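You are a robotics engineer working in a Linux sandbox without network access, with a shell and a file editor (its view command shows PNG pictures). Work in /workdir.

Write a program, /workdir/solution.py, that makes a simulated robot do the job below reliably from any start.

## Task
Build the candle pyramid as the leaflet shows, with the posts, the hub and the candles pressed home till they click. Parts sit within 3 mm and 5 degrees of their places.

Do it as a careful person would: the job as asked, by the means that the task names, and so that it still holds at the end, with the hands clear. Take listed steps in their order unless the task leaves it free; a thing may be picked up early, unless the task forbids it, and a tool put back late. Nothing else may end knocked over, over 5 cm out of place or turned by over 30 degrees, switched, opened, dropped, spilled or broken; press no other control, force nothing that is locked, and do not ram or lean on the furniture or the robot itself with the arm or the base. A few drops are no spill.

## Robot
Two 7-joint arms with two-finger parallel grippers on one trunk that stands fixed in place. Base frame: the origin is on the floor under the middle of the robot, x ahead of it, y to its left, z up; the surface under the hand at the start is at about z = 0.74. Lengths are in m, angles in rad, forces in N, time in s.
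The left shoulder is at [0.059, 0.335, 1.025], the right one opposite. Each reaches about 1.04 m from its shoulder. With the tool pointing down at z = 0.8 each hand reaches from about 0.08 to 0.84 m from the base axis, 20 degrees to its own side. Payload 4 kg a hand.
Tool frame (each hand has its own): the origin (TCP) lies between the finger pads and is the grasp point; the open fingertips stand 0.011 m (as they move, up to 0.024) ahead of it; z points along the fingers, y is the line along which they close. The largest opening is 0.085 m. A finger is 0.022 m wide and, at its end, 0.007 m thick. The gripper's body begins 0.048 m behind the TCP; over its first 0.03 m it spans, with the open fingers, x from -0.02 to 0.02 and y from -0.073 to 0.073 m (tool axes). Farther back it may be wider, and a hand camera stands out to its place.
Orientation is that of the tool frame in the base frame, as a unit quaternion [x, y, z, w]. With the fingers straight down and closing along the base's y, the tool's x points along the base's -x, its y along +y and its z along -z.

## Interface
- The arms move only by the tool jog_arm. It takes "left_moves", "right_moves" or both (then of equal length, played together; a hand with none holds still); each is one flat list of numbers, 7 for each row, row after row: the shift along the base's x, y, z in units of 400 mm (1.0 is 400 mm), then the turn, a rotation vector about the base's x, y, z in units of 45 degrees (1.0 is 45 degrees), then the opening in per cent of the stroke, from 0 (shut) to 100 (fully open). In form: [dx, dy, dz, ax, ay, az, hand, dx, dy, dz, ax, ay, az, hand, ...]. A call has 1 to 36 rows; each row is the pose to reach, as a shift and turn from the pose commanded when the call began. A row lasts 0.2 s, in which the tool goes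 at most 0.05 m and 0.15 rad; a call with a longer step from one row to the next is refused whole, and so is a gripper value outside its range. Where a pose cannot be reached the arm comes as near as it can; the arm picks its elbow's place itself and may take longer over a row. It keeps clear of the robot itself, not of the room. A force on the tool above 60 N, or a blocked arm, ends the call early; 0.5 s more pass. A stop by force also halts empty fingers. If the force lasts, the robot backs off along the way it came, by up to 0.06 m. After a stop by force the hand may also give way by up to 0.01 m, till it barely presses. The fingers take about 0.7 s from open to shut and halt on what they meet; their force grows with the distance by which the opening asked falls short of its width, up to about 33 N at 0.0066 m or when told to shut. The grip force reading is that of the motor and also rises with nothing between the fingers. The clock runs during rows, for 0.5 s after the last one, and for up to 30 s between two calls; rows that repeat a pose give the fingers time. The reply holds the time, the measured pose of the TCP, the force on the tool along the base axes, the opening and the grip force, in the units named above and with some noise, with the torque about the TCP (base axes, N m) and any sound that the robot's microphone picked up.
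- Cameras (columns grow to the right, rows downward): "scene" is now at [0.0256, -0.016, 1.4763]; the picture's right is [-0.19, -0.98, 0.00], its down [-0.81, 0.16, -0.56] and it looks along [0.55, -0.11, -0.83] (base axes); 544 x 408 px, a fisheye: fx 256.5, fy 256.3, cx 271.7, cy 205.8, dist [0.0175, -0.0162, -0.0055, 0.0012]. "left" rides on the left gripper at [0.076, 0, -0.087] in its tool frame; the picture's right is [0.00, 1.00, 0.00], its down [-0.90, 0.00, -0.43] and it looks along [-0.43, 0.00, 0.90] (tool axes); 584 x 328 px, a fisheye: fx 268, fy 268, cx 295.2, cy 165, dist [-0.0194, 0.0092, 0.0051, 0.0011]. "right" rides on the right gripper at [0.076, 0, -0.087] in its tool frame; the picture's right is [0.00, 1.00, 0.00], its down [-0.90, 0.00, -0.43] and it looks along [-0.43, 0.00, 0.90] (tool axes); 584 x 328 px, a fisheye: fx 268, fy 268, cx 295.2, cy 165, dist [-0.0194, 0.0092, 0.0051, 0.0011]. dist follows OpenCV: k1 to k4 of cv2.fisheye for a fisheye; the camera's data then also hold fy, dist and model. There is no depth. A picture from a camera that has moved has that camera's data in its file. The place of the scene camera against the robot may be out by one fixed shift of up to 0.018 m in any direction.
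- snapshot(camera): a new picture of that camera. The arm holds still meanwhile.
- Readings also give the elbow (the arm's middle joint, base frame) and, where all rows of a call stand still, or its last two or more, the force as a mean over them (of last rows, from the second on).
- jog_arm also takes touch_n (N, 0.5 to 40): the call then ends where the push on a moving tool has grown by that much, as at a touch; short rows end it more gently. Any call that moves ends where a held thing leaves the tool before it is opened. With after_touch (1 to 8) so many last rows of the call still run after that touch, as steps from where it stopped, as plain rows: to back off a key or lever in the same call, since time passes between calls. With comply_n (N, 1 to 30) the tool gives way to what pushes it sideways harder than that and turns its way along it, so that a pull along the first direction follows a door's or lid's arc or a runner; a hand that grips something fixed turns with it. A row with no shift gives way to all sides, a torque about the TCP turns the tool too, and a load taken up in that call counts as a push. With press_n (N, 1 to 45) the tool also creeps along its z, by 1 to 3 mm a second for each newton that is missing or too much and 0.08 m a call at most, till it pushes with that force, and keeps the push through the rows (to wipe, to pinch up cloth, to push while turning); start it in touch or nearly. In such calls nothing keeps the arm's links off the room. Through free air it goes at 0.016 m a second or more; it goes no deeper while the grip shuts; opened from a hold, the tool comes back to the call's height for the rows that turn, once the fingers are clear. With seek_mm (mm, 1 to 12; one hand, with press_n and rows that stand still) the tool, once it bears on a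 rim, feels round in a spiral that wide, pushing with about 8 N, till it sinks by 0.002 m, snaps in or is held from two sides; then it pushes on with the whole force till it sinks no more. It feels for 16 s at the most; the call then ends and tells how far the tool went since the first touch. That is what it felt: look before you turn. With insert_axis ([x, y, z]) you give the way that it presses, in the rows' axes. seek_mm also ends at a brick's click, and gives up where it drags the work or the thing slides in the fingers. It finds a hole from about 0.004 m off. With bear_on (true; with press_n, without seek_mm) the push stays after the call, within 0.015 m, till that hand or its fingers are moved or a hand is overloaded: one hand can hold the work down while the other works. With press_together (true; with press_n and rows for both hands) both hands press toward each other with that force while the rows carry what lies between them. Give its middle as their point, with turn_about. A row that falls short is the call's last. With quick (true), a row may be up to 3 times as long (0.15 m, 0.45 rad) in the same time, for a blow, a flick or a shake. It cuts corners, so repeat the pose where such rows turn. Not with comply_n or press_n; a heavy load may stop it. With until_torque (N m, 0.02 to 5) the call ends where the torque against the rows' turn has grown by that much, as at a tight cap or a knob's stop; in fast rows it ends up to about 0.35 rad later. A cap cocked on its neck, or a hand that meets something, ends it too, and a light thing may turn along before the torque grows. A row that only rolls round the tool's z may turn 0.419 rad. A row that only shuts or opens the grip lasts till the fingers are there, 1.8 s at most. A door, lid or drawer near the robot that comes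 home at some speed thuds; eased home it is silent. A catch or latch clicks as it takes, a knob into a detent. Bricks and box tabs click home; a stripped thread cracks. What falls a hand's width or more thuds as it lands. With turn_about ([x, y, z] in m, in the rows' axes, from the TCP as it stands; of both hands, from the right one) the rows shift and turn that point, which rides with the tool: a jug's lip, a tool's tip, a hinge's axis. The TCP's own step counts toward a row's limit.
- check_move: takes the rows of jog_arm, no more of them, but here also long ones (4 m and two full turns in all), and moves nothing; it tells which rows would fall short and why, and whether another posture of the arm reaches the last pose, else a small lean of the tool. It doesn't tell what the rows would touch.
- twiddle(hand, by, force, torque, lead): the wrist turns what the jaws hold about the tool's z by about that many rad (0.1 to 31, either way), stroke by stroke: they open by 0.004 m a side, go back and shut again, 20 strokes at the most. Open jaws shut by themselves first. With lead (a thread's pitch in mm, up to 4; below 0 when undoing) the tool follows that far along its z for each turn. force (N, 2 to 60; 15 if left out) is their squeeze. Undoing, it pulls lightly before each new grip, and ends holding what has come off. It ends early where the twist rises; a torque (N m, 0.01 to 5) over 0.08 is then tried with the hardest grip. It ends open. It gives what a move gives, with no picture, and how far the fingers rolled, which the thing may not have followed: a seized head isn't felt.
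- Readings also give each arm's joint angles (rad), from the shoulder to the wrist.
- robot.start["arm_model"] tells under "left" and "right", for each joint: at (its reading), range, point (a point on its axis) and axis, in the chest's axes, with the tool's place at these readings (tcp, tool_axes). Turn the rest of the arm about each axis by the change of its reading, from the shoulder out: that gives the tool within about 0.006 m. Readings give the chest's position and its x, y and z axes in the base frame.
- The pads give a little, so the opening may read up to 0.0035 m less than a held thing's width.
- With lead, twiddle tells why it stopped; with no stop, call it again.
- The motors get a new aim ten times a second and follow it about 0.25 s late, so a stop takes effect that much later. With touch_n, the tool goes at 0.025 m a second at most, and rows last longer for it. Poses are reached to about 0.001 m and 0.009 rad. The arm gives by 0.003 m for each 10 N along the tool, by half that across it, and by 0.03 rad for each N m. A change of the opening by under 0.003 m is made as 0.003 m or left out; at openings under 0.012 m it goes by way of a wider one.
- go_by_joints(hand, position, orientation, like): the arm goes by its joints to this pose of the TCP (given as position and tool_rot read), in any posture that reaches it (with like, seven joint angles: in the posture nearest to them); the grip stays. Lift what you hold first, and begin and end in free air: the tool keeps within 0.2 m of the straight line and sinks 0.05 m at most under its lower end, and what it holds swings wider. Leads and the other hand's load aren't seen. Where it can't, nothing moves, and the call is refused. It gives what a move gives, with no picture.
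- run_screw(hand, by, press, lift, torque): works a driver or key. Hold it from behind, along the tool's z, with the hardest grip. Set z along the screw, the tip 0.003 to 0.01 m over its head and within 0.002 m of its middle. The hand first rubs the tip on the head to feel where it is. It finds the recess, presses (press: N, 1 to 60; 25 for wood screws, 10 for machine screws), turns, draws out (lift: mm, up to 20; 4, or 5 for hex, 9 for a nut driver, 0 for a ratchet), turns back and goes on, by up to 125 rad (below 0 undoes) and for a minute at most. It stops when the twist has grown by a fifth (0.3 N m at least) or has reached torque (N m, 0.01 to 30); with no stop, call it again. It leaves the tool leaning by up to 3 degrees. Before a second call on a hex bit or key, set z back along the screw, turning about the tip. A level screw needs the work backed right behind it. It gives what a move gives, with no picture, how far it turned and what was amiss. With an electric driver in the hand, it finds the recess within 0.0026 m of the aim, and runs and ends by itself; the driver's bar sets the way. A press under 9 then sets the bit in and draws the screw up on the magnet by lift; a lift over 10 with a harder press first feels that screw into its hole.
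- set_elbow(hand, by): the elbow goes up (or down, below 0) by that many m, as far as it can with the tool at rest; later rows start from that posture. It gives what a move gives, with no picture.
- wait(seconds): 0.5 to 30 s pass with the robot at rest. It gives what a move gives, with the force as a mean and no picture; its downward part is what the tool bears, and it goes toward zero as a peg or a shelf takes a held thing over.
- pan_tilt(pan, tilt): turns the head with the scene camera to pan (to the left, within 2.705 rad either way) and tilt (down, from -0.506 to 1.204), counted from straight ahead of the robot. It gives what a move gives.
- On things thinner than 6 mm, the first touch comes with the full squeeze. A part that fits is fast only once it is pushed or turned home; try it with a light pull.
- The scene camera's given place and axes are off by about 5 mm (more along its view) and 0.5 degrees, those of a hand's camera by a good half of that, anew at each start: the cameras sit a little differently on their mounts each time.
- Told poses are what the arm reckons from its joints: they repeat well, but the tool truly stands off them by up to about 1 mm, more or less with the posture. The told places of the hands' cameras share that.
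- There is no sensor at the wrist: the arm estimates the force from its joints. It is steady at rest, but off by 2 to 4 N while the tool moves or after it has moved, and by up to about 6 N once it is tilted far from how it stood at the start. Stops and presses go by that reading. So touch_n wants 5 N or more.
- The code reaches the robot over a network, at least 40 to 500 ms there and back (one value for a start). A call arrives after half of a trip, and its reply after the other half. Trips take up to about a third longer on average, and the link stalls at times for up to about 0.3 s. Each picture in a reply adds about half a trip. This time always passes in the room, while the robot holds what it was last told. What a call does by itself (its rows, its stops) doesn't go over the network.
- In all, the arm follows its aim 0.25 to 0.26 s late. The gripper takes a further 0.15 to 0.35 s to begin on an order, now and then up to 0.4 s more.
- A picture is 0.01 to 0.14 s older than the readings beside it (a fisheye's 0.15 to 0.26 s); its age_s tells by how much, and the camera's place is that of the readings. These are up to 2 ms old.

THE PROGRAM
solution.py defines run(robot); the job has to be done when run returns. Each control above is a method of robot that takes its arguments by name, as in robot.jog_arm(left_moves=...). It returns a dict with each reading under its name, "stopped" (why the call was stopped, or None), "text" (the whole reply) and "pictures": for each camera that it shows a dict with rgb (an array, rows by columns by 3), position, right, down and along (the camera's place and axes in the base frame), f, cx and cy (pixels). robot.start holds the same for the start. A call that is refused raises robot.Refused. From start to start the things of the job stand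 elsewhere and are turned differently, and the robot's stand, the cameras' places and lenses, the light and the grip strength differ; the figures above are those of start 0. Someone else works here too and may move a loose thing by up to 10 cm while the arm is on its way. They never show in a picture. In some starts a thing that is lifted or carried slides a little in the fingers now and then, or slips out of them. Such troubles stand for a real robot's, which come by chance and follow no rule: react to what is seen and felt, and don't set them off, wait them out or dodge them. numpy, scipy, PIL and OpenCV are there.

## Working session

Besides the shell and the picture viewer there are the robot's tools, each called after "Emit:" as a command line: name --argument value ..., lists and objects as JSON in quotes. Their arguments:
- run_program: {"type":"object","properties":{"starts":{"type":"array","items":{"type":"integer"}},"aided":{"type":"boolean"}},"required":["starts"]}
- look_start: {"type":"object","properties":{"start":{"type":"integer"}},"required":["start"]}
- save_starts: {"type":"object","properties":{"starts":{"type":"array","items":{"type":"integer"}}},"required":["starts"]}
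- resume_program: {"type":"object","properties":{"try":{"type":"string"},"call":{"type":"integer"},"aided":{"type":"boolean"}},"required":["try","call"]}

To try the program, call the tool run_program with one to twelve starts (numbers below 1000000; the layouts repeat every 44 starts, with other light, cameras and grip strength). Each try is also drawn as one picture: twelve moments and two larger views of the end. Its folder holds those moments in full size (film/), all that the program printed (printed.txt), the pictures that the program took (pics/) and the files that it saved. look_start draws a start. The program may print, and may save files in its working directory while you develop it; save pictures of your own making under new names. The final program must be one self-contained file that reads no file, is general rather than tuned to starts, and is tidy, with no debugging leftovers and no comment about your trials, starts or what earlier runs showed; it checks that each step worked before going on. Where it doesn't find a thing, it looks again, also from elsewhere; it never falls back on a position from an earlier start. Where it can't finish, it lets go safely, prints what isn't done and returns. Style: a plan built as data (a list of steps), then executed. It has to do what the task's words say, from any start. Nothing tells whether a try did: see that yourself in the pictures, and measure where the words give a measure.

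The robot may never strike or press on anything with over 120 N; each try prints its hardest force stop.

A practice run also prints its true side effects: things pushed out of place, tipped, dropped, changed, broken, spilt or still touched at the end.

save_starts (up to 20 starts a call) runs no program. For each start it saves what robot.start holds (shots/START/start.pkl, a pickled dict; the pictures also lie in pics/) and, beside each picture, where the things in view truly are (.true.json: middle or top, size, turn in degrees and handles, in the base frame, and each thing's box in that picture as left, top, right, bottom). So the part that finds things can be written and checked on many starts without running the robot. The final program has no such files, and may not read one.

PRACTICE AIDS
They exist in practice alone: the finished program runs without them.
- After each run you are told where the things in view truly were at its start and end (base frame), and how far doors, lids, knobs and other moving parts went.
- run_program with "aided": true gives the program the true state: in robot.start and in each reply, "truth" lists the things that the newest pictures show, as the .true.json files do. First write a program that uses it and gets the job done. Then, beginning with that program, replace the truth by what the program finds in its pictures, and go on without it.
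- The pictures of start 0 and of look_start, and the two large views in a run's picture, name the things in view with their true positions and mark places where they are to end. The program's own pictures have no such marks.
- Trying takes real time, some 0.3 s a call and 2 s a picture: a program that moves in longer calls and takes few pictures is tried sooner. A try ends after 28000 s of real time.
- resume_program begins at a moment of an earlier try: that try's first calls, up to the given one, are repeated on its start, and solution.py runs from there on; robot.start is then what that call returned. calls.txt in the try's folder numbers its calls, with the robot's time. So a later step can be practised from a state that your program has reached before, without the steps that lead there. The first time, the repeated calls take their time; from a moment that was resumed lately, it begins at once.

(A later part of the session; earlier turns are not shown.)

```bash
cd /workdir/dev && cat src/29_colours.py src/30_view.py src/40_fit.py src/50_hand.py
```

```text
# ---------------------------------------------------------------- colours

# Each row: colour, weight, then mean and deviation of warmth, greenness and lightness against the mat.
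COLOUR_TABLE = np.array([
    (MAT, 2.85, 0.00, 0.00, -0.03, 0.035, 0.021, 0.22),
    (MAT, 0.02, 0.17, -0.01, -0.89, 0.055, 0.048, 0.66),
    (MAT, 0.13, -0.00, 0.05, -1.00, 0.050, 0.034, 0.34),
    (PALE, 0.47, 0.60, -0.13, 0.38, 0.078, 0.022, 0.26),
    (PALE, 0.29, 0.80, -0.10, -0.08, 0.097, 0.025, 0.27),
    (PALE, 0.68, 0.46, -0.15, 0.73, 0.071, 0.020, 0.20),
    (PALE, 0.07, 0.74, -0.05, -0.87, 0.35, 0.045, 0.50),
    (BROWN, 0.06, 1.04, -0.28, -1.34, 0.45, 0.13, 0.51),
    (BROWN, 0.82, 0.90, -0.31, 0.05, 0.13, 0.024, 0.21),
    (BROWN, 0.11, 1.20, -0.29, -0.68, 0.14, 0.036, 0.39),
    (BRASS, 0.12, 1.42, 0.12, -0.29, 0.15, 0.061, 0.34),
    (BRASS, 0.15, 2.01, 0.24, -0.96, 0.26, 0.11, 0.35),
    (BRASS, 0.13, 1.00, 0.02, 0.22, 0.17, 0.053, 0.32),
    (BRASS, 0.10, 1.68, -0.19, -1.54, 0.42, 0.20, 0.41),
    (RED, 0.20, 1.04, -0.35, -0.32, 0.32, 0.16, 0.47),
    (RED, 0.30, 1.81, -0.79, -0.98, 0.25, 0.15, 0.36),
    (GREEN, 0.11, -0.12, 0.52, -1.02, 0.072, 0.065, 0.28),
    (GREEN, 0.03, 0.19, 0.17, -0.58, 0.17, 0.13, 0.50),
    (GREEN, 0.25, -0.07, 0.37, -0.53, 0.051, 0.072, 0.26),
    (WHITE, 0.06, 0.34, -0.20, -0.10, 0.14, 0.083, 0.30),
    (WHITE, 0.44, 0.19, -0.19, 0.56, 0.041, 0.023, 0.24),
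    (BLACK, 0.13, 0.19, -0.19, -2.00, 0.11, 0.050, 0.30),
    (BLACK, 0.41, 0.15, -0.20, -1.14, 0.078, 0.038, 0.34),
    (BLACK, 0.06, 0.42, -0.18, -0.67, 0.36, 0.039, 0.46),
])
TINT_LOW, TINT_STEP, TINT_CELLS = np.array([-1.0, -1.6, -3.0]), np.array([0.04, 0.025, 0.2]), (90, 100, 24)


def tints(rgb):
    """Warmth, greenness and lightness of each pixel, counted from those of the mat."""
    red, green, blue = np.log(rgb + 6).transpose(2, 0, 1)
    tint = np.stack([red - blue, green - (red + blue) / 2, (red + green + blue) / 3], -1)
    some = tint[::4, ::4].reshape(-1, 3)
    mat = some[(np.abs(some - (-0.2, 0.2, 4.6)) < (0.22, 0.09, 0.8)).all(1)]
    return tint - (np.median(mat, 0) if len(mat) > 50 else (-0.2, 0.2, 4.6))


@lru_cache(maxsize=None)
def colour_lookup():
    cells = np.indices(TINT_CELLS).reshape(3, -1).T * TINT_STEP + TINT_LOW
    density = np.zeros((8, len(cells)))
    for colour, weight, *numbers in COLOUR_TABLE:
        mean, deviation = np.reshape(numbers, (2, 3))
        density[int(colour)] += weight / deviation.prod() * (1 + norm((cells - mean) / deviation) ** 2 / 8) ** -5.5
    return (255 * density / (density.sum(0) + 0.01)).astype(np.uint8)


def colour_chances(rgb):
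    """For each colour a picture of how likely the pixels are to have it, from 0 to 255."""
    cells = np.rint((tints(rgb) - TINT_LOW) / TINT_STEP).astype(int)
    return np.take(colour_lookup(), np.ravel_multi_index(cells.transpose(2, 0, 1), TINT_CELLS, mode="clip"), 1)


# ---------------------------------------------------------------- pictures

class View:
    """One picture of a fisheye camera, with the hand that took it and what that carried in front of it."""

    def __init__(self, picture, hand, carried):
        axes = np.column_stack([picture["right"], picture["down"], picture["along"]])
        self.told = frame(picture["position"], Rotation.from_matrix(axes).as_rotvec())
        self.hand, self.carried = hand, carried
        self.focal = np.array([picture["f"], picture["fy"]])
        self.centre = np.array([picture["cx"], picture["cy"]])
        self.dist = np.array(picture["dist"])
        self.rgb = cv2.GaussianBlur(picture["rgb"].astype(np.float32), (0, 0), 0.6)
        self.size = np.array(self.rgb.shape[1::-1])
        self.colours = colour_chances(self.rgb)

    @property
    def pose(self):
        return self.told @ self.hand.mount_error

    def project(self, points):
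        local = carry(inverse(self.pose), points)
        radius = np.hypot(local[..., 0], local[..., 1]) + 1e-12
        angle = np.minimum(np.arctan2(radius, local[..., 2]), 1.4)
        bent = angle * np.polyval([*self.dist[::-1], 1], angle * angle)
        return local[..., :2] * (bent / radius)[..., None] * self.focal + self.centre

    def covers(self, pixels, margin=3):
        inside = ((pixels > margin) & (pixels < self.size - 1 - margin)).all(-1)
        return inside & (norm((pixels - self.centre) / self.focal) < 1.02)

    def silhouette(self, body):
        """The pixels that a body takes up, with a small margin."""
        flat = (np.indices(self.size[::-1] // 2)[::-1].transpose(1, 2, 0) * 2 + 0.5 - self.centre) / self.focal
        angles = np.linspace(0, 1.4, 50)
        angle = np.interp(norm(flat), angles * np.polyval([*self.dist[::-1], 1], angles ** 2), angles)
        camera = inverse(body.pose) @ self.pose
        far = carry(camera, 2 * np.dstack([unit(flat) * np.sin(angle)[..., None], np.cos(angle)]))
        mask = body.shape.may_hide(far, camera[:3, 3])
        mask[mask] = body.shape.hides(far[mask], camera[:3, 3])
        return cv2.dilate(mask.repeat(2, 0).repeat(2, 1).astype(np.uint8), np.ones((3, 3))) > 0

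    @staticmethod
    def sample(image, pixels):
        grid = pixels.astype(np.float32).reshape(-1, pixels.shape[-2], 2)
        values = cv2.remap(image, grid, None, cv2.INTER_LINEAR, borderMode=cv2.BORDER_REPLICATE)
        return values.reshape(pixels.shape[:-1] + image.shape[2:])

    def chance(self, colour, pixels):
        return self.sample(self.colours[colour], pixels) / np.float32(255)


# ---------------------------------------------------------------- fitting outlines to pictures

class Body:
    """A thing with a shape and a pose; it may ride on a hand or on another body."""

    def __init__(self, name, shape, pose):
        self.name, self.shape = name, shape
        self.carrier, self.local = None, pose
        self.support = 0.0      # the share of its outline that the last fit found
        self.contrast = 0.0     # how well that outline parts its colour from other colours
        self.seen = 0           # how many points of its outline were in sight
        self.spread = None      # the last fit's covariance, about its origin, in base axes

    @property
    def pose(self):
        return self.local if self.carrier is None else self.carrier.pose @ self.local

    @pose.setter
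    def pose(self, pose):
        self.local = pose if self.carrier is None else inverse(self.carrier.pose) @ pose

    def ride_on(self, carrier):
        pose, self.carrier = self.pose, carrier
        self.pose = pose

    @property
    def middle(self):
        return carry(self.pose, self.shape.middle)

    @property
    def merit(self):
        return self.support + self.contrast

    def points(self):
        return carry(self.pose, self.shape.skin)


def in_sight(points, eye, bodies):
    """Which of the points none of the bodies hides from the eye."""
    keep = np.ones(len(points), bool)
    for body in bodies:
        back = inverse(body.pose)
        targets, source = carry(back, points[keep]), carry(back, eye)
        if body.shape.may_hide(targets, source).any():
            keep[keep] = ~body.shape.hides(targets, source)
    return keep


def visible_outline(body, view, others):
    """The outline of a body as far as a view shows it."""
    eye = view.pose[:3, 3]
    rows = body.shape.outline(carry(inverse(body.pose), eye))
    rotation = body.pose[:3, :3].T
    points, tangents, outs = carry(body.pose, rows[:, :3]), rows[:, 3:6] @ rotation, rows[:, 6:9] @ rotation
    pixels = view.project(points)
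    probes = points + rows[:, 11:14] @ rotation * 0.4 * MM
    keep = view.covers(pixels) & (norm(np.cross(tangents, unit(eye - points))) > 0.3)
    keep[keep] = in_sight(probes[keep], eye, [body, *view.carried] + [b for b in others if b is not body])
    points, pixels = points[keep], pixels[keep]
    along = view.project(points + tangents[keep] * 0.1 * MM) - pixels
    normals = unit(along[:, ::-1] * (1, -1))
    outward = view.project(points + outs[keep] * 0.1 * MM) - pixels
    normals *= np.where((outward * normals).sum(1) < 0, -1, 1)[:, None]
    return points, pixels, normals, rows[keep, 9].astype(int), rows[keep, 10] > 0


def edge_candidates(view, pixels, normals, colours, boundary, reach):
    """For each outline point the three likeliest edges along its normal: offsets, merits, colour steps."""
    offsets = np.arange(-reach - 2.5, reach + 2.6, 0.5)
    lines = pixels[:, None] + normals[:, None] * offsets[:, None]
    side = normals[:, None, ::-1] * (0.8, -0.8)
    rgb = (view.sample(view.rgb, lines + side) + view.sample(view.rgb, lines - side)) / 2
    step = norm(rgb[:, 6:-2] - rgb[:, 2:-6])
    light = rgb.sum(2)
    own = (1.5 - 1.7 * light / (light.max(1, keepdims=True) + 1)).clip(0, 1)
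    for colour in np.unique(colours[colours != HOLE]):
        own[colours == colour] = view.chance(colour, lines[colours == colour])
    inner, outer = own[:, :-8], own[:, 8:]
    match = np.where(boundary[:, None], inner * (1 - 0.7 * outer), 0.3 * inner * outer)
    merit = step / (step + 25) * (0.12 + 0.88 * match)
    left, middle, right = step[:, :-2], step[:, 1:-1], step[:, 2:]
    merit = np.where((middle > left) & (middle >= right) & (middle > 7), merit[:, 1:-1], 0)
    exact = offsets[5:-5] + 0.25 * (left - right) / np.minimum(left - 2 * middle + right, -1e-6)
    best = np.argsort(-merit, 1)[:, :3]
    return [np.take_along_axis(a, best, 1) for a in (exact, merit, (inner - outer)[:, 1:-1])]


def pixel_rates(view, points, pixels, normals):
    """How far outline points move along their normals in the picture as they move in space."""
    moved = view.project(points[:, None] + np.eye(3) * 0.1 * MM) - pixels[:, None]
    return (moved * normals[:, None]).sum(2) / (0.1 * MM)


def motion_rates(rates, points, about):
    """The same for a shift and a turn in the frame about."""
    axes = about[:3, :3]
    return np.hstack([rates @ axes, np.cross(points - about[:3, 3], rates) @ axes])


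def fit(freedoms, views, others=(), reaches=(8, 4, 2), mount=None):
    """Moves bodies till their outlines lie on the pictures' edges.

    freedoms maps each body to (a frame, six standard deviations of its shift
    and turn in that frame).  With mount (six deviations) the camera's place
    on the hand is fitted as well.
    """
    bodies = list(freedoms)
    scene = bodies + [b for b in others if b not in freedoms]
    starts = [b.pose for b in bodies]
    hand = views[0].hand
    mount_start = hand.mount_error
    scale = np.concatenate([freedoms[b][1] for b in bodies] + ([] if mount is None else [mount]))
    state = np.zeros(len(scale))
    for reach in reaches:
        blocks = []
        for i, body in enumerate(bodies):
            for view in views:
                points, pixels, normals, colours, boundary = visible_outline(body, view, scene)
                if len(points) < 3:
                    continue
                rates = pixel_rates(view, points, pixels, normals)
                rows = np.zeros((len(points), len(scale)))
                rows[:, 6 * i:6 * i + 6] = motion_rates(rates, points, freedoms[body][0])
                if mount is not None:
                    rows[:, -6:] = -motion_rates(rates, points, view.pose)
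                found = edge_candidates(view, pixels, normals, colours, boundary, reach)
                blocks.append((rows * scale, *found, boundary, np.full(len(points), i)))
        if not blocks:
            for body in bodies:
                body.support = body.contrast = body.seen = 0
            return
        rows, offsets, merits, steps, boundary, owner = (np.concatenate(c) for c in zip(*blocks))
        change = np.zeros(len(scale))
        for width in np.geomspace(max(reach / 2, 0.7), max(reach / 6, 0.5), 6):
            misses = offsets - (rows @ change)[:, None]
            likely = merits * np.exp(-0.5 * (misses / width) ** 2)
            total = likely.sum(1) + 1e-9
            weights = total / (total + 0.15) / max(width, 1.0) ** 2
            normal = rows.T @ (rows * weights[:, None]) + np.eye(len(scale))
            pull = rows.T @ (weights * (likely * misses).sum(1) / total) - state - change
            change += np.linalg.solve(normal, pull)
        state += change
        for i, body in enumerate(bodies):
            about, move = freedoms[body][0], (state * scale)[6 * i:6 * i + 6]
            body.pose = about @ frame(move[:3], move[3:]) @ inverse(about) @ starts[i]
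        if mount is not None:
            hand.mount_error = mount_start @ frame((state * scale)[-6:-3], (state * scale)[-3:])
    near = np.exp(-0.5 * ((offsets - (rows @ change)[:, None]) / 0.8) ** 2) * (merits > 0)
    covariance = np.linalg.inv(normal) * np.outer(scale, scale)
    for i, body in enumerate(bodies):
        mine = (owner == i) & boundary
        body.seen = int(mine.sum())
        body.support = near.max(1)[mine].sum() / max(body.seen, 1)
        body.contrast = (near * steps.clip(0)).max(1)[mine].sum() / max(body.seen, 1)
        body.spread = covariance[6 * i:6 * i + 6, 6 * i:6 * i + 6]


def freedom(about, shift, rise, tilt, turn):
    """How far a thing is free to move across and along a frame's z (mm), and to tilt and turn (degrees)."""
    return about, np.array([shift * MM, shift * MM, rise * MM, tilt * DEG, tilt * DEG, turn * DEG])


# ---------------------------------------------------------------- arms

UPPER_ARM, FOREARM, WRIST_TO_TCP, FULL_REACH = 0.42, 0.314, 0.3095, 0.715
SHOULDER = np.array([0.059, 0.335, 0])     # the left one, from the chest
CAMERA_IN_TOOL = frame((0.075, 0, -0.086), (-0.349, -0.349, 1.542))


def line(start, end, step=0.04, turn_step=0.12, winding=0):
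    """Poses from start to end; the tool's heading makes so many extra full turns on the way."""
    def split(pose):
        tilt = np.cross(-UP, pose[:3, 2])
        tilt = unit(tilt) * np.arctan2(norm(tilt), -pose[2, 2])
        return tilt, heading(frame(rotvec=-tilt) @ pose @ spin(np.pi, 1))
    (tilt0, yaw0), (tilt1, yaw1) = split(start), split(end)
    shift, yaw = end[:3, 3] - start[:3, 3], wrap(yaw1 - yaw0) + 2 * np.pi * winding
    count = int(np.ceil(max(norm(shift) / step, (abs(yaw) + norm(tilt1 - tilt0)) / turn_step, 1)))
    return [frame(start[:3, 3] + shift * t, tilt0 + (tilt1 - tilt0) * t) @ tool_down(yaw0 + yaw * t)
            for t in np.arange(1, count + 1) / count]


class Hand:
    """One arm with its gripper and its camera."""

    def __init__(self, robot, side):
        self.robot, self.side = robot, side
        self.sign = 1 if side == "left" else -1
        self.shoulder = robot.start["chest position"] + SHOULDER * (1, self.sign, 1)
        self.home = placed(tool_down(self.sign * 60 * DEG), (0.36, self.sign * 0.56, 1.1))
        self.mount_error = np.eye(4)
        self.grip = FULL_OPENING
        self.load = None
        self.clicks = 0
        self.read(robot.start)

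    def read(self, reply):
        def mine(name):
            return np.array(reply[f"{self.side}_{name}"])
        self.pose = frame(mine("position"), Rotation.from_quat(mine("tool_rot")).as_rotvec())
        self.opening, self.force = float(mine("opening")), mine("ft_force")
        self.roll, self.elbow = np.pi - self.sign * mine("joint angles")[6], mine("elbow")
        heard = reply["text"].partition("heard")[2]
        self.clicks += "snap" in heard or "click" in heard
        return reply

    def imagined(self, pose, opening, load=None):
        """This hand as it would be at another pose."""
        ghost = copy.copy(self)
        ghost.pose, ghost.roll, ghost.load = pose, self.posture(pose)[3], load
        ghost.grip = ghost.opening = opening
        return ghost

    def rows(self, poses):
        return [float(number) for pose in poses
                for number in (*(pose[:3, 3] - self.pose[:3, 3]) / 0.4, *turn_between(self.pose, pose) / (45 * DEG),
                               np.clip(100 * self.grip / FULL_OPENING, 0, 100))]

    def play(self, poses, **options):
        reply = self.read(self.robot.jog_arm(**{f"{self.side}_moves": self.rows(poses)}, **options))
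        dev_move(self, poses, options, reply)  #DEV
        return reply

    def follow(self, poses, **options):
        """Goes through the poses and comes to rest at the last."""
        poses = list(poses) + [poses[-1]] * 2
        while poses:
            some, poses = poses[:24], poses[24:]
            stopped = self.play(some, **options)["stopped"]
            distance, angle = gap(self.pose, some[-1])
            if stopped or distance > 6 * MM or angle > 2.5 * DEG:
                raise Trouble(f"the {self.side} hand did not get there ({stopped or 'out of reach'})")

    def glide(self, pose, step=0.02, **options):
        self.follow(line(self.pose, pose, step), **options)

        self.grip = opening
        self.play([self.pose] * 2)

    def straighten(self):
        """Rises and goes home, into the posture that the reach is reckoned for."""
        self.glide(placed(self.pose, (*self.pose[:2, 3], 1.13)))
        like = [-0.64, 0.2, 0, 1.4, 0, 1.5, self.sign * (np.pi - self.posture(self.home)[3])]
        self.read(self.robot.go_by_joints(
            hand=self.side, position=shifted(self.home, UP * 0.03)[:3, 3].tolist(), like=like,
            orientation=Rotation.from_matrix(self.home[:3, :3]).as_quat().tolist()))

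    def raise_elbow(self):
        sag = self.posture(self.pose)[1][2] - self.elbow[2]
        if sag > 0.02:
            self.read(self.robot.set_elbow(hand=self.side, by=float(sag)))
            note("elbow", sag, self.posture(self.pose)[1][2] - self.elbow[2])  #DEV

    def look(self):
        reply = self.robot.snapshot(camera=self.side)
        DEV["truth"] = reply.get("truth")  #DEV
        picture = reply["pictures"][self.side]
        view = View(picture, self, [Body("fingers", finger_shape(round(self.opening / MM)), self.pose)])
        dev_view(view, picture)  #DEV
        return view

    def posture(self, pose):
        """With the elbow up: the arm's stretch, the elbow, the wrist's bend and its roll (0 to a full turn)."""
        wrist = carry(pose, (0, 0, -WRIST_TO_TCP))
        stretch, way = norm(wrist - self.shoulder), unit(wrist - self.shoulder)
        cosine = np.clip((UPPER_ARM ** 2 + stretch ** 2 - FOREARM ** 2) / (2 * UPPER_ARM * stretch), -1, 1)
        elbow = self.shoulder + UPPER_ARM * (cosine * way + np.sqrt(1 - cosine ** 2) * unit(UP - way * way[2]))
        x, y, z = unit(wrist - elbow) @ pose[:3, :3]
        return stretch, elbow, np.arccos(z), np.arctan2(-y, -x) % (2 * np.pi)

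    def strain(self, pose):
        """How near a pose is to the arm's limits; 1 or more is out of reach."""
        stretch, _, bend, roll = self.posture(pose)
        ahead = carry(pose, (0, 0, -WRIST_TO_TCP))[0] - self.shoulder[0]
        margins = ((FULL_REACH - stretch) / 0.08, (stretch - 0.31) / 0.06, (ahead - 0.05) / 0.1,
                   (1.98 - bend) / 0.25, (bend - 0.3) / 0.3, (min(roll, 2 * np.pi - roll) - 0.4) / 0.5)
        return max(1 - min(margins), 0)

    def effort(self, pose, *others):
        """A cost for working at a pose and at others close by."""
        strain = self.strain(pose) if pose[2, 2] < -0.25 else 1
        strain = max(strain, *map(self.strain, others)) if strain < 1 else 1
        if strain >= 1:
            return np.inf
        return (4 * strain ** 2 + 0.5 * np.arccos(np.clip(-pose[2, 2], -1, 1)) + norm(pose[:2, 3] - self.shoulder[:2])
                + 0.1 * abs(self.posture(pose)[3] - np.pi))

    def reaches(self, pose):
        stretch, _, bend, _ = self.posture(pose)
        return 0.29 < stretch < FULL_REACH + 8 * MM and 0.22 < bend < 2.02

    def can_follow(self, poses):
        """Whether the arm reaches the poses without winding its wrist to the stop."""
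        rolls = np.unwrap([self.roll] + [self.posture(pose)[3] for pose in [self.pose] + poses])[1:]
        wound = np.abs(rolls - np.pi)
        return wound.max() < max(np.pi - 0.3, wound[0] + 0.05) and wound[-1] < np.pi and all(map(self.reaches, poses))
```

```bash
cd /workdir/dev && cat src/60_room.py src/65_find.py src/70_scene.py
```

```text
# ---------------------------------------------------------------- keeping clear

@lru_cache(maxsize=None)
def hand_hull(opening_mm):
    """The planes of the hand's blocks, ten to a block and the two pads first, and its corners."""
    fingers, wrist = finger_shape(opening_mm), wrist_shape()
    blocks = fingers.blocks[0:4:2] + fingers.blocks[1:4:2] + fingers.blocks[4:] + wrist.blocks
    planes = np.vstack([np.resize(planes, (10, 4)) for planes in blocks]) * (1, 1, 1, -1)
    return planes.astype(np.float32), np.vstack([fingers.corners, wrist.corners])


class Room:
    """The things that a hand has to keep clear of."""

    def __init__(self, bodies, floor):
        points = np.vstack([body.points() for body in bodies])
        self.columns = np.ascontiguousarray(level(points, 1).T, np.float32)
        self.tree = cKDTree(points)
        self.floor = floor

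    def clearance(self, pose, opening):
        """The room left at the finger pads, at the rest of the hand, and above the table."""
        planes, corners = hand_hull(round(opening / MM))
        local = inverse(pose).astype(np.float32) @ self.columns
        near = local[:, (np.abs(local[0] - 0.01) < 0.115) & (np.abs(local[1]) < 0.1) & (local[2] < 0.05) & (local[2] > -0.39)]
        gaps = (planes @ near).reshape(len(planes) // 10, 10, -1).max(1).min(1, initial=0.05)
        return gaps[:2].min(), gaps[2:].min(), (corners @ pose[2, :3]).min() + pose[2, 3] - self.floor

    def crowding(self, pose, opening):
        """A cost for how tightly the hand stands at its work."""
        pads, rest, table = self.clearance(pose, opening)
        if pads < 1 * MM or rest < 4 * MM or table < 0.5 * MM:
            return np.inf
        return 2 * max(1 - pads / (6 * MM), 0) ** 2 + 3 * max(1 - rest / (25 * MM), 0) ** 2

    def worst(self, poses, opening):
        cost = 0
        for pose in poses:
            cost = max(cost, self.crowding(pose, opening)) if np.isfinite(cost) else cost
        return cost

    def leeway(self, hand, pose):
        """The least room left around a hand and its load."""
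        least = min(self.clearance(pose, hand.grip if hand.load is None else hand.opening))
        if hand.load is None:
            return least
        points = carry(pose @ hand.load.local, hand.load.shape.skin[::2])
        nearest = self.tree.query(points, distance_upper_bound=0.05)[0].min() - 2 * MM
        return min(least, nearest, points[:, 2].min() - self.floor)

    def route(self, hand, goal):
        """Poses that take a hand to a goal, over and around what stands in the way; None if there are none."""
        start = hand.pose
        ends = [(end, self.leeway(hand, end) - 2 * MM) for end in (start, goal)]

        def is_clear(poses):
            for pose in poses[2::3] + poses[1::3] + poses[::3]:
                allowed = [room + 0.1 * norm(pose[:2, 3] - end[:2, 3]) + 0.005 * gap(pose, end)[1] for end, room in ends]
                if self.leeway(hand, pose) < min(0.022, *allowed):
                    return False
            return True

        def exits(end):
            inward, tilt = unit((hand.shoulder - end[:3, 3]) * (1, 1, 0)), np.cross(-UP, end[:3, 2])
            sideways = [0 * UP, -unit(end[:3, 2] * (1, 1, 0)) * 0.06, inward * 0.07, inward * 0.17]
            poses = [frame(end[:3, 3] + aside + UP * rise, -tilt * upright) @ placed(end, 0 * UP)
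                     for rise in (0, 0.04, 0.09, 0.15, 0.22, 0.3) for aside in sideways for upright in (0, 0.7)]
            return [pose for pose in poses if hand.reaches(pose) or gap(pose, end)[0] < MM]

        ups, overs = exits(start), exits(goal)
        can_leave = lru_cache(None)(lambda i: is_clear(line(start, ups[i], 0.012)))
        can_enter = lru_cache(None)(lambda j: is_clear(line(overs[j], goal, 0.012)))
        lengths = [(norm(np.diff([p[:3, 3] for p in (start, up, over, goal)], axis=0)) @ (1, 1.3, 1), i, j)
                   for i, up in enumerate(ups) for j, over in enumerate(overs)]
        for _, i, j in sorted(lengths):
            if can_leave(i) and can_enter(j):
                up, over = ups[i], overs[j]
                for winding in (0, 1, -1):
                    way = line(start, up, 0.03) + [up] + line(up, over, winding=winding) + [over] + line(over, goal, 0.03)
                    if hand.can_follow(way):
                        if is_clear(line(up, over, 0.02, 0.1, winding)):
                            return way
                        break
        return None


# ---------------------------------------------------------------- finding things

CELL = 4 * MM
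MAT_AREA = np.array([(0.16, -0.70), (1.22, 0.70)])


@lru_cache(maxsize=None)
def samples(shape):
    """Some points a little inside a shape, and their colours."""
    tones = np.unique(shape.tones)
    chosen = np.concatenate([mine[np.linspace(0, len(mine) - 1, 72 // len(tones)).astype(int)]
                             for mine in (np.flatnonzero(shape.tones == tone) for tone in tones)])
    near = cKDTree(shape.skin).query_ball_point(shape.skin[chosen], 0.014)
    return np.array([shape.skin[some].mean(0) for some in near]), shape.tones[chosen]


class Floorplan:
    """What the views show at each place and height over the mat, apart from the things known."""

    def __init__(self, views, known=(), area=MAT_AREA):
        self.views, self.corner = views, area[0]
        self.blocks = np.ceil((area[1] - area[0]) / CELL / 4).astype(int)
        self.clear = [view.covers(np.indices(view.size).T) & ~np.any([view.silhouette(b) for b in view.carried], 0)
                      for view in views]
        self.taken = [np.zeros(view.colours.shape, bool) for view in views]
        self.layers, self.known = {}, []
        self.bare = self.layer(MAT, 0)[..., 0] > 0.5
        for body in known:
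            self.explain(body)

    def explain(self, body):
        colours = range(8) if body.name == "leaflet" else np.unique(body.shape.tones)
        for view, taken in zip(self.views, self.taken):
            taken[colours] |= view.silhouette(body)
        self.known.append(body)
        self.layers = {}

    def place(self, cells):
        return self.corner + np.multiply(cells, CELL)

    def layer(self, colour, height):
        """For each cell, the shares of the views that speak for and against the colour being there."""
        if (colour, height) not in self.layers:
            coarse = self.place(np.indices(self.blocks).transpose(1, 2, 0) * 4 + 1.5)
            points = np.dstack([coarse, np.full(self.blocks, TABLE_Z + height)])
            sums = 0
            for view, clear, taken in zip(self.views, self.clear, self.taken):
                chance, free = view.colours[colour], clear & ~taken[colour]
                picture = np.dstack([chance * free, ~chance * free, clear * np.uint8(255)])
                nearness = (0.3 / norm(points - UP * height - view.pose[:3, 3])) ** 2
                grid = cv2.resize(np.dstack([view.project(points), nearness]).astype(np.float32), None, fx=4, fy=4)
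                sums = sums + cv2.remap(picture, grid[..., 0], grid[..., 1], cv2.INTER_LINEAR) * grid[..., 2:]
            self.layers[colour, height] = sums[..., :2] / (sums[..., 2:] + 30)
        return self.layers[colour, height]

    def table(self):
        """The corners of the mat, as far as the arms reach."""
        cells = np.argwhere(cv2.morphologyEx(self.bare.astype(np.uint8), cv2.MORPH_OPEN, np.ones((7, 7))))
        near = norm(np.abs(self.place(cells)) - SHOULDER[:2]) < 0.96
        return self.place(cv2.convexHull(cells[near])[:, 0])

    def scores(self, shape, pose):
        """How well a shape in this attitude matches at each cell: its colours inside, others around."""
        points, tones = samples(shape)
        points = carry(pose, points)
        ways = polar(1.0, np.arange(16) * 22.5 * DEG)
        to_edge = (carry(pose, shape.skin)[:, :2] @ ways.T).max(0) - points[:, :2] @ ways.T + 6 * MM
        around = points[:, :2] + ways[to_edge.argmin(1)] * to_edge.min(1)[:, None]
        total = np.zeros(self.blocks * 4, np.float32)
        for point, outside, colour in zip(points, around, tones):
            spacing = 8 * MM if point[2] < 0.045 else 20 * MM
            layer = self.layer(colour, round(point[2] / spacing) * spacing)
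            for place, (plus, minus) in ((point[:2], (1, 0.3)), (outside, (-1, 0))):
                here, there = zip(*[(slice(max(-k, 0), max(n - max(k, 0), 0)), slice(max(k, 0), max(n + min(k, 0), 0)))
                                    for k, n in zip(np.rint(place / CELL).astype(int), total.shape)])
                total[here] += plus * layer[there][..., 0] - minus * layer[there][..., 1]
        return total / len(points)

    def guesses(self, shape, rests, table):
        """Poses in which a shape may lie on the table, the likeliest first."""
        found = []
        for way in rests:
            for yaw in way.yaws:
                pose = spin(yaw) @ way.pose
                scores = self.scores(shape, pose)
                peaks = np.argwhere((scores >= cv2.dilate(scores, np.ones((7, 7)))) & (scores > 0.01))
                found += [(scores[i, j], shifted(pose, (*self.place((i, j)), TABLE_Z))) for i, j in peaks]
        found = [(score, pose) for score, pose in found if inset(table, pose[:3, 3]) > -0.02]
        found.sort(key=lambda guess: -guess[0])
        return [pose for score, pose in found if score > 0.25 * found[0][0]]

    def matches(self, name, poses, count):
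        """Bodies fitted at so many different ones of the poses, the best first."""
        shape = KINDS[name].shape
        tried, bodies = [], []
        for pose in poses:
            body = Body(name, shape, pose)
            if len(tried) < count and not any(norm(body.middle - middle) < max(0.012, 0.2 * shape.radius)
                                              and gap(pose, other)[1] < 25 * DEG for middle, other in tried):
                tried.append((body.middle, pose))
                bodies.append(body)
                settle(body, best_views(body, self.views), self.known)
        return sorted(bodies, key=lambda body: -body.merit)

    def identify(self, name, rests, count, table, hints=()):
        """Up to so many things of a kind that are not known yet; they count as known from then on."""
        found = []
        for least in (0.85, 0.6):
            if len(found) < count:
                guesses = [*hints, *self.guesses(KINDS[name].shape, rests, table)]
                for body in self.matches(name, guesses, (count + 6) * len(rests)):
                    rivals = [other for other in self.known if other.name == name]
                    if len(found) < count and body.merit > least and all(overlap(body, r) < 0.4 for r in rivals):
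                        polish(body, best_views(body, self.views), self.known)
                        self.explain(body)
                        found.append(body)
        return found


def slack(body):
    return KINDS[body.name].slack if lean(body.pose) < 20 * DEG else TUMBLED


def settle(body, views, others):
    """Fits a thing that lies about."""
    widest = 1.7 * slack(body)[0] * MM * views[0].focal[0] / norm(body.middle - views[0].pose[:3, 3])
    reaches = [reach for reach in (20, 12, 8, 5) if reach < widest] + [3, 2]
    fit({body: freedom(frame(body.middle), *slack(body), 8)}, views, others, reaches)


def best_of(body, poses, refit):
    """Fits a body from each of some poses and leaves it in the best."""
    results = []
    for pose in poses:
        body.pose = pose
        refit()
        results.append((body.support, body.contrast, body.pose))
    body.support, body.contrast, body.pose = max(results, key=lambda result: result[0] + result[1])


def polish(body, views, others):
    """Fits a thing once more; one that may lean on something is also tried in other attitudes."""
    changes = [(0, 0, 0)]
    if slack(body) is TUMBLED:
        changes += [(0, 25, 0), (0, -25, 0), (5, 50, 0), (-3, -50, 0), (6, 0, 0), (6, 15, -12), (6, 15, 12), (0, 170, 0)]
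    for _ in range(3):
        before, middle = body.merit, frame(body.shape.middle)
        poses = [shifted(body.pose @ middle @ frame(rotvec=(roll * DEG, pitch * DEG, 0)) @ inverse(middle), UP * z * MM)
                 for z, roll, pitch in changes]
        best_of(body, poses, lambda: settle(body, views, others))
        if body.merit < before + 0.03:
            break


def best_views(body, views, count=5):
    """The views that show a body whole and from near by."""
    points = carry(body.pose, samples(body.shape)[0][::4])

    def worth(view):
        eye = view.pose[:3, 3]
        shown = view.covers(view.project(points)) & in_sight(points, eye, view.carried)
        return shown.mean() ** 2 / norm(body.middle - eye)
    ranked = sorted(((worth(view), i) for i, view in enumerate(views)), reverse=True)
    return [views[i] for value, i in ranked[:count] if value >= 0.25 * ranked[0][0]]


def overlap(one, other):
    """The share of a body that lies over or under another."""
    return (cKDTree(other.points()[:, :2]).query(one.points()[:, :2])[0] < 4 * MM).mean()


def inset(polygon, point):
    """How far inside a polygon a point lies."""
    return cv2.pointPolygonTest(polygon.astype(np.float32), (float(point[0]), float(point[1])), True)


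# ---------------------------------------------------------------- the workplace

OVER_ALL = 1.07     # at this height the hands pass over everything
# Where the left hand stands for pictures of the whole mat: x, y, yaw, pitch.  The right hand mirrors it.
SURVEY = [(0.40, 0.40, 35, 10), (0.58, 0.22, 30, 20), (0.56, 0.05, 90, 5), (0.56, 0.33, 90, 0),
          (0.60, 0.30, 180, -5), (0.42, 0.20, 180, 0), (0.56, 0.44, 270, 0), (0.56, 0.12, 270, 0)]
MOUNT_PLAY = np.array([3 * MM] * 3 + [0.3 * DEG] * 3)


def aimed_at(point, yaw, pitch, distance):
    """The tool pose whose camera looks at a point."""
    tool = tool_down(yaw, pitch)
    camera = tool @ CAMERA_IN_TOOL
    return placed(tool, point - camera[:3, 2] * distance - camera[:3, 3])


class Scene:
    """The two hands, and all that is known about the things on the mat."""

    def __init__(self, robot):
        self.hands = [Hand(robot, "left"), Hand(robot, "right")]
        self.bodies = []
        self.table = None
        self.floor = OVER_ALL - 0.05
        DEV["scene"] = self  #DEV

    def named(self, name):
        return [body for body in self.bodies if body.name == name]

    def without(self, *some):
        return [body for body in self.bodies if body not in some]

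    def other(self, hand):
        return self.hands[hand is self.hands[0]]

    def nearer(self, body):
        return min(self.hands, key=lambda hand: norm(body.middle - hand.shoulder))

    def room(self, hand):
        arm = Body("arm", wrist_shape(), self.other(hand).pose)
        return Room(self.without(hand.load) + [arm], self.floor)

    def travel(self, hand, pose):
        way = self.room(hand).route(hand, pose)
        if way is None:
            raise Trouble(f"there is no free way for the {hand.side} hand")
        hand.follow(way)

    def park(self, hand):
        if gap(hand.pose, hand.home)[0] > 0.04:
            self.travel(hand, hand.home)

    def use(self, hand):
        """Clears the air over the table for one hand."""
        self.park(self.other(hand))
        hand.raise_elbow()

    def pictures(self, hand, body, count, distance=0.2, point=None):
        """Views of a body from near by and from different sides."""
        self.use(hand)
        point = body.middle if point is None else point
        room, others = self.room(hand), self.without(body, hand.load)
        targets = carry(body.pose, samples(body.shape)[0][::3])
        poses = [(10 * extra + abs(pitch - 10) / 40, aimed_at(point, yaw * DEG, pitch * DEG, distance + extra))
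                 for yaw, pitch, extra in product(range(0, 360, 20), range(-35, 41, 15), (0, 0.04, 0.1))]
        poses = [(cost + hand.strain(pose), pose) for cost, pose in poses if hand.strain(pose) < 0.9]
        views = []

        def toil(pose):
            alike = max([(pose @ CAMERA_IN_TOOL)[:3, 2] @ view.pose[:3, 2] for view in views], default=0)
            return 10 * max(alike - 0.7, 0) + gap(hand.pose, pose)[0] + 0.2 * abs(hand.posture(pose)[3] - hand.roll)

        def hindrance(pose):
            if room.leeway(hand, pose) < 0.025:
                return np.inf
            return 3 * (1 - in_sight(targets, carry(pose, CAMERA_IN_TOOL[:3, 3]), others).mean())

        for _ in range(count):
            best = islice(ranked([(cost + toil(pose), pose) for cost, pose in poses], hindrance), 6)
            way = next(filter(None, (room.route(hand, pose) for _, pose in best)), None)
            if way is None:
                raise Trouble(f"the {hand.side} hand cannot get a view of the {body.name}")
            hand.follow(way)
            views.append(hand.look())
        return views

    def survey(self, attempt=0):
        """Pictures of the whole mat from high above; each attempt takes them from other places."""
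        views = []
        shift = polar(0.03 * min(attempt, 1), 2.4 * attempt)
        for hand in self.hands:
            self.use(hand)
            hand.grip = FULL_OPENING
            for x, y, yaw, pitch in SURVEY:
                place = (x + shift[0], hand.sign * y + shift[1], OVER_ALL)
                pose = placed(tool_down(hand.sign * yaw * DEG, pitch * DEG), place)
                way = self.room(hand).route(hand, pose)
                if way:
                    hand.follow(way)
                    views.append(hand.look())
        return views

    def calibrate(self, base, views, reaches):
        """Finds how each camera sits on its hand, from views of the base."""
        for hand in self.hands:
            mine = [view for view in views if view.hand is hand]
            fit({base: freedom(frame(base.pose[:3, 3]), 5, 0.01, 0.01, 5)}, mine, self.bodies, reaches, MOUNT_PLAY)
            note("mount", hand.side, diff(np.eye(4), hand.mount_error), show(base.pose), base.support)  #DEV

    def discover(self):
        """Finds the things on the mat."""
        for hand in self.hands:
            hand.straighten()
        views = []
        for attempt in range(3):
            views += self.survey(attempt)
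            plan = Floorplan(views)
            self.table = plan.table()
            rough = plan.matches("base", plan.guesses(KINDS["base"].shape, KINDS["base"].rests, self.table), 4)
            if rough:
                self.calibrate(rough[0], views, (10, 6, 3, 2))
                plan = Floorplan(views)
                found = {name: plan.identify(name, kind.rests, kind.count, self.table) for name, kind in KINDS.items()}
                note("found", {name: [round(b.merit, 2) for b in some] for name, some in found.items()})  #DEV
                if all(len(found[name]) == kind.count for name, kind in KINDS.items() if kind.shape.radius > 0.07):
                    break
        self.bodies = plan.known
        if not self.named("base"):
            raise Trouble("the base is not to be seen")
        self.floor = TABLE_Z
        base = self.named("base")[0]
        for hand in self.hands[::-1]:
            views += self.pictures(hand, base, 4, 0.21)
        self.calibrate(base, views, (4, 2, 2))

    def examine(self, part):
        """Takes a close look at a loose part; if it is gone, looks around there.  Tells whether it was found."""
        kind, hand = KINDS[part.name], self.nearer(part)
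        for distance, radius in ((0.2, 0.03), (0.3, 0.15)):
            views = self.pictures(hand, part, 3, distance)
            centre = part.middle[:2]
            plan = Floorplan(views, self.without(part), centre + np.array([[-1], [1]]) * (radius + 0.12))
            found = plan.identify(part.name, kind.rests + kind.falls, 1, centre + circle(radius + 0.02), [part.pose])
            note("examine", part.name, *[(diff(part.pose, b.pose), round(b.support, 2), round(b.contrast, 2)) for b in found])  #DEV
            if found and found[0].support > 0.55:
                part.pose = found[0].pose
                dev_state("examine " + part.name)  #DEV
                return True
        self.bodies.remove(part)
        return False

    def search(self, name, attempt):
        """Looks all over the mat for the missing parts of a kind."""
        kind = KINDS[name]
        plan = Floorplan(self.survey(attempt), self.bodies)
        found = plan.identify(name, kind.rests + kind.falls, kind.count - len(self.named(name)), self.table)
        note("search", name, *[(show(b.pose), round(b.merit, 2)) for b in found])  #DEV
        self.bodies += found
```

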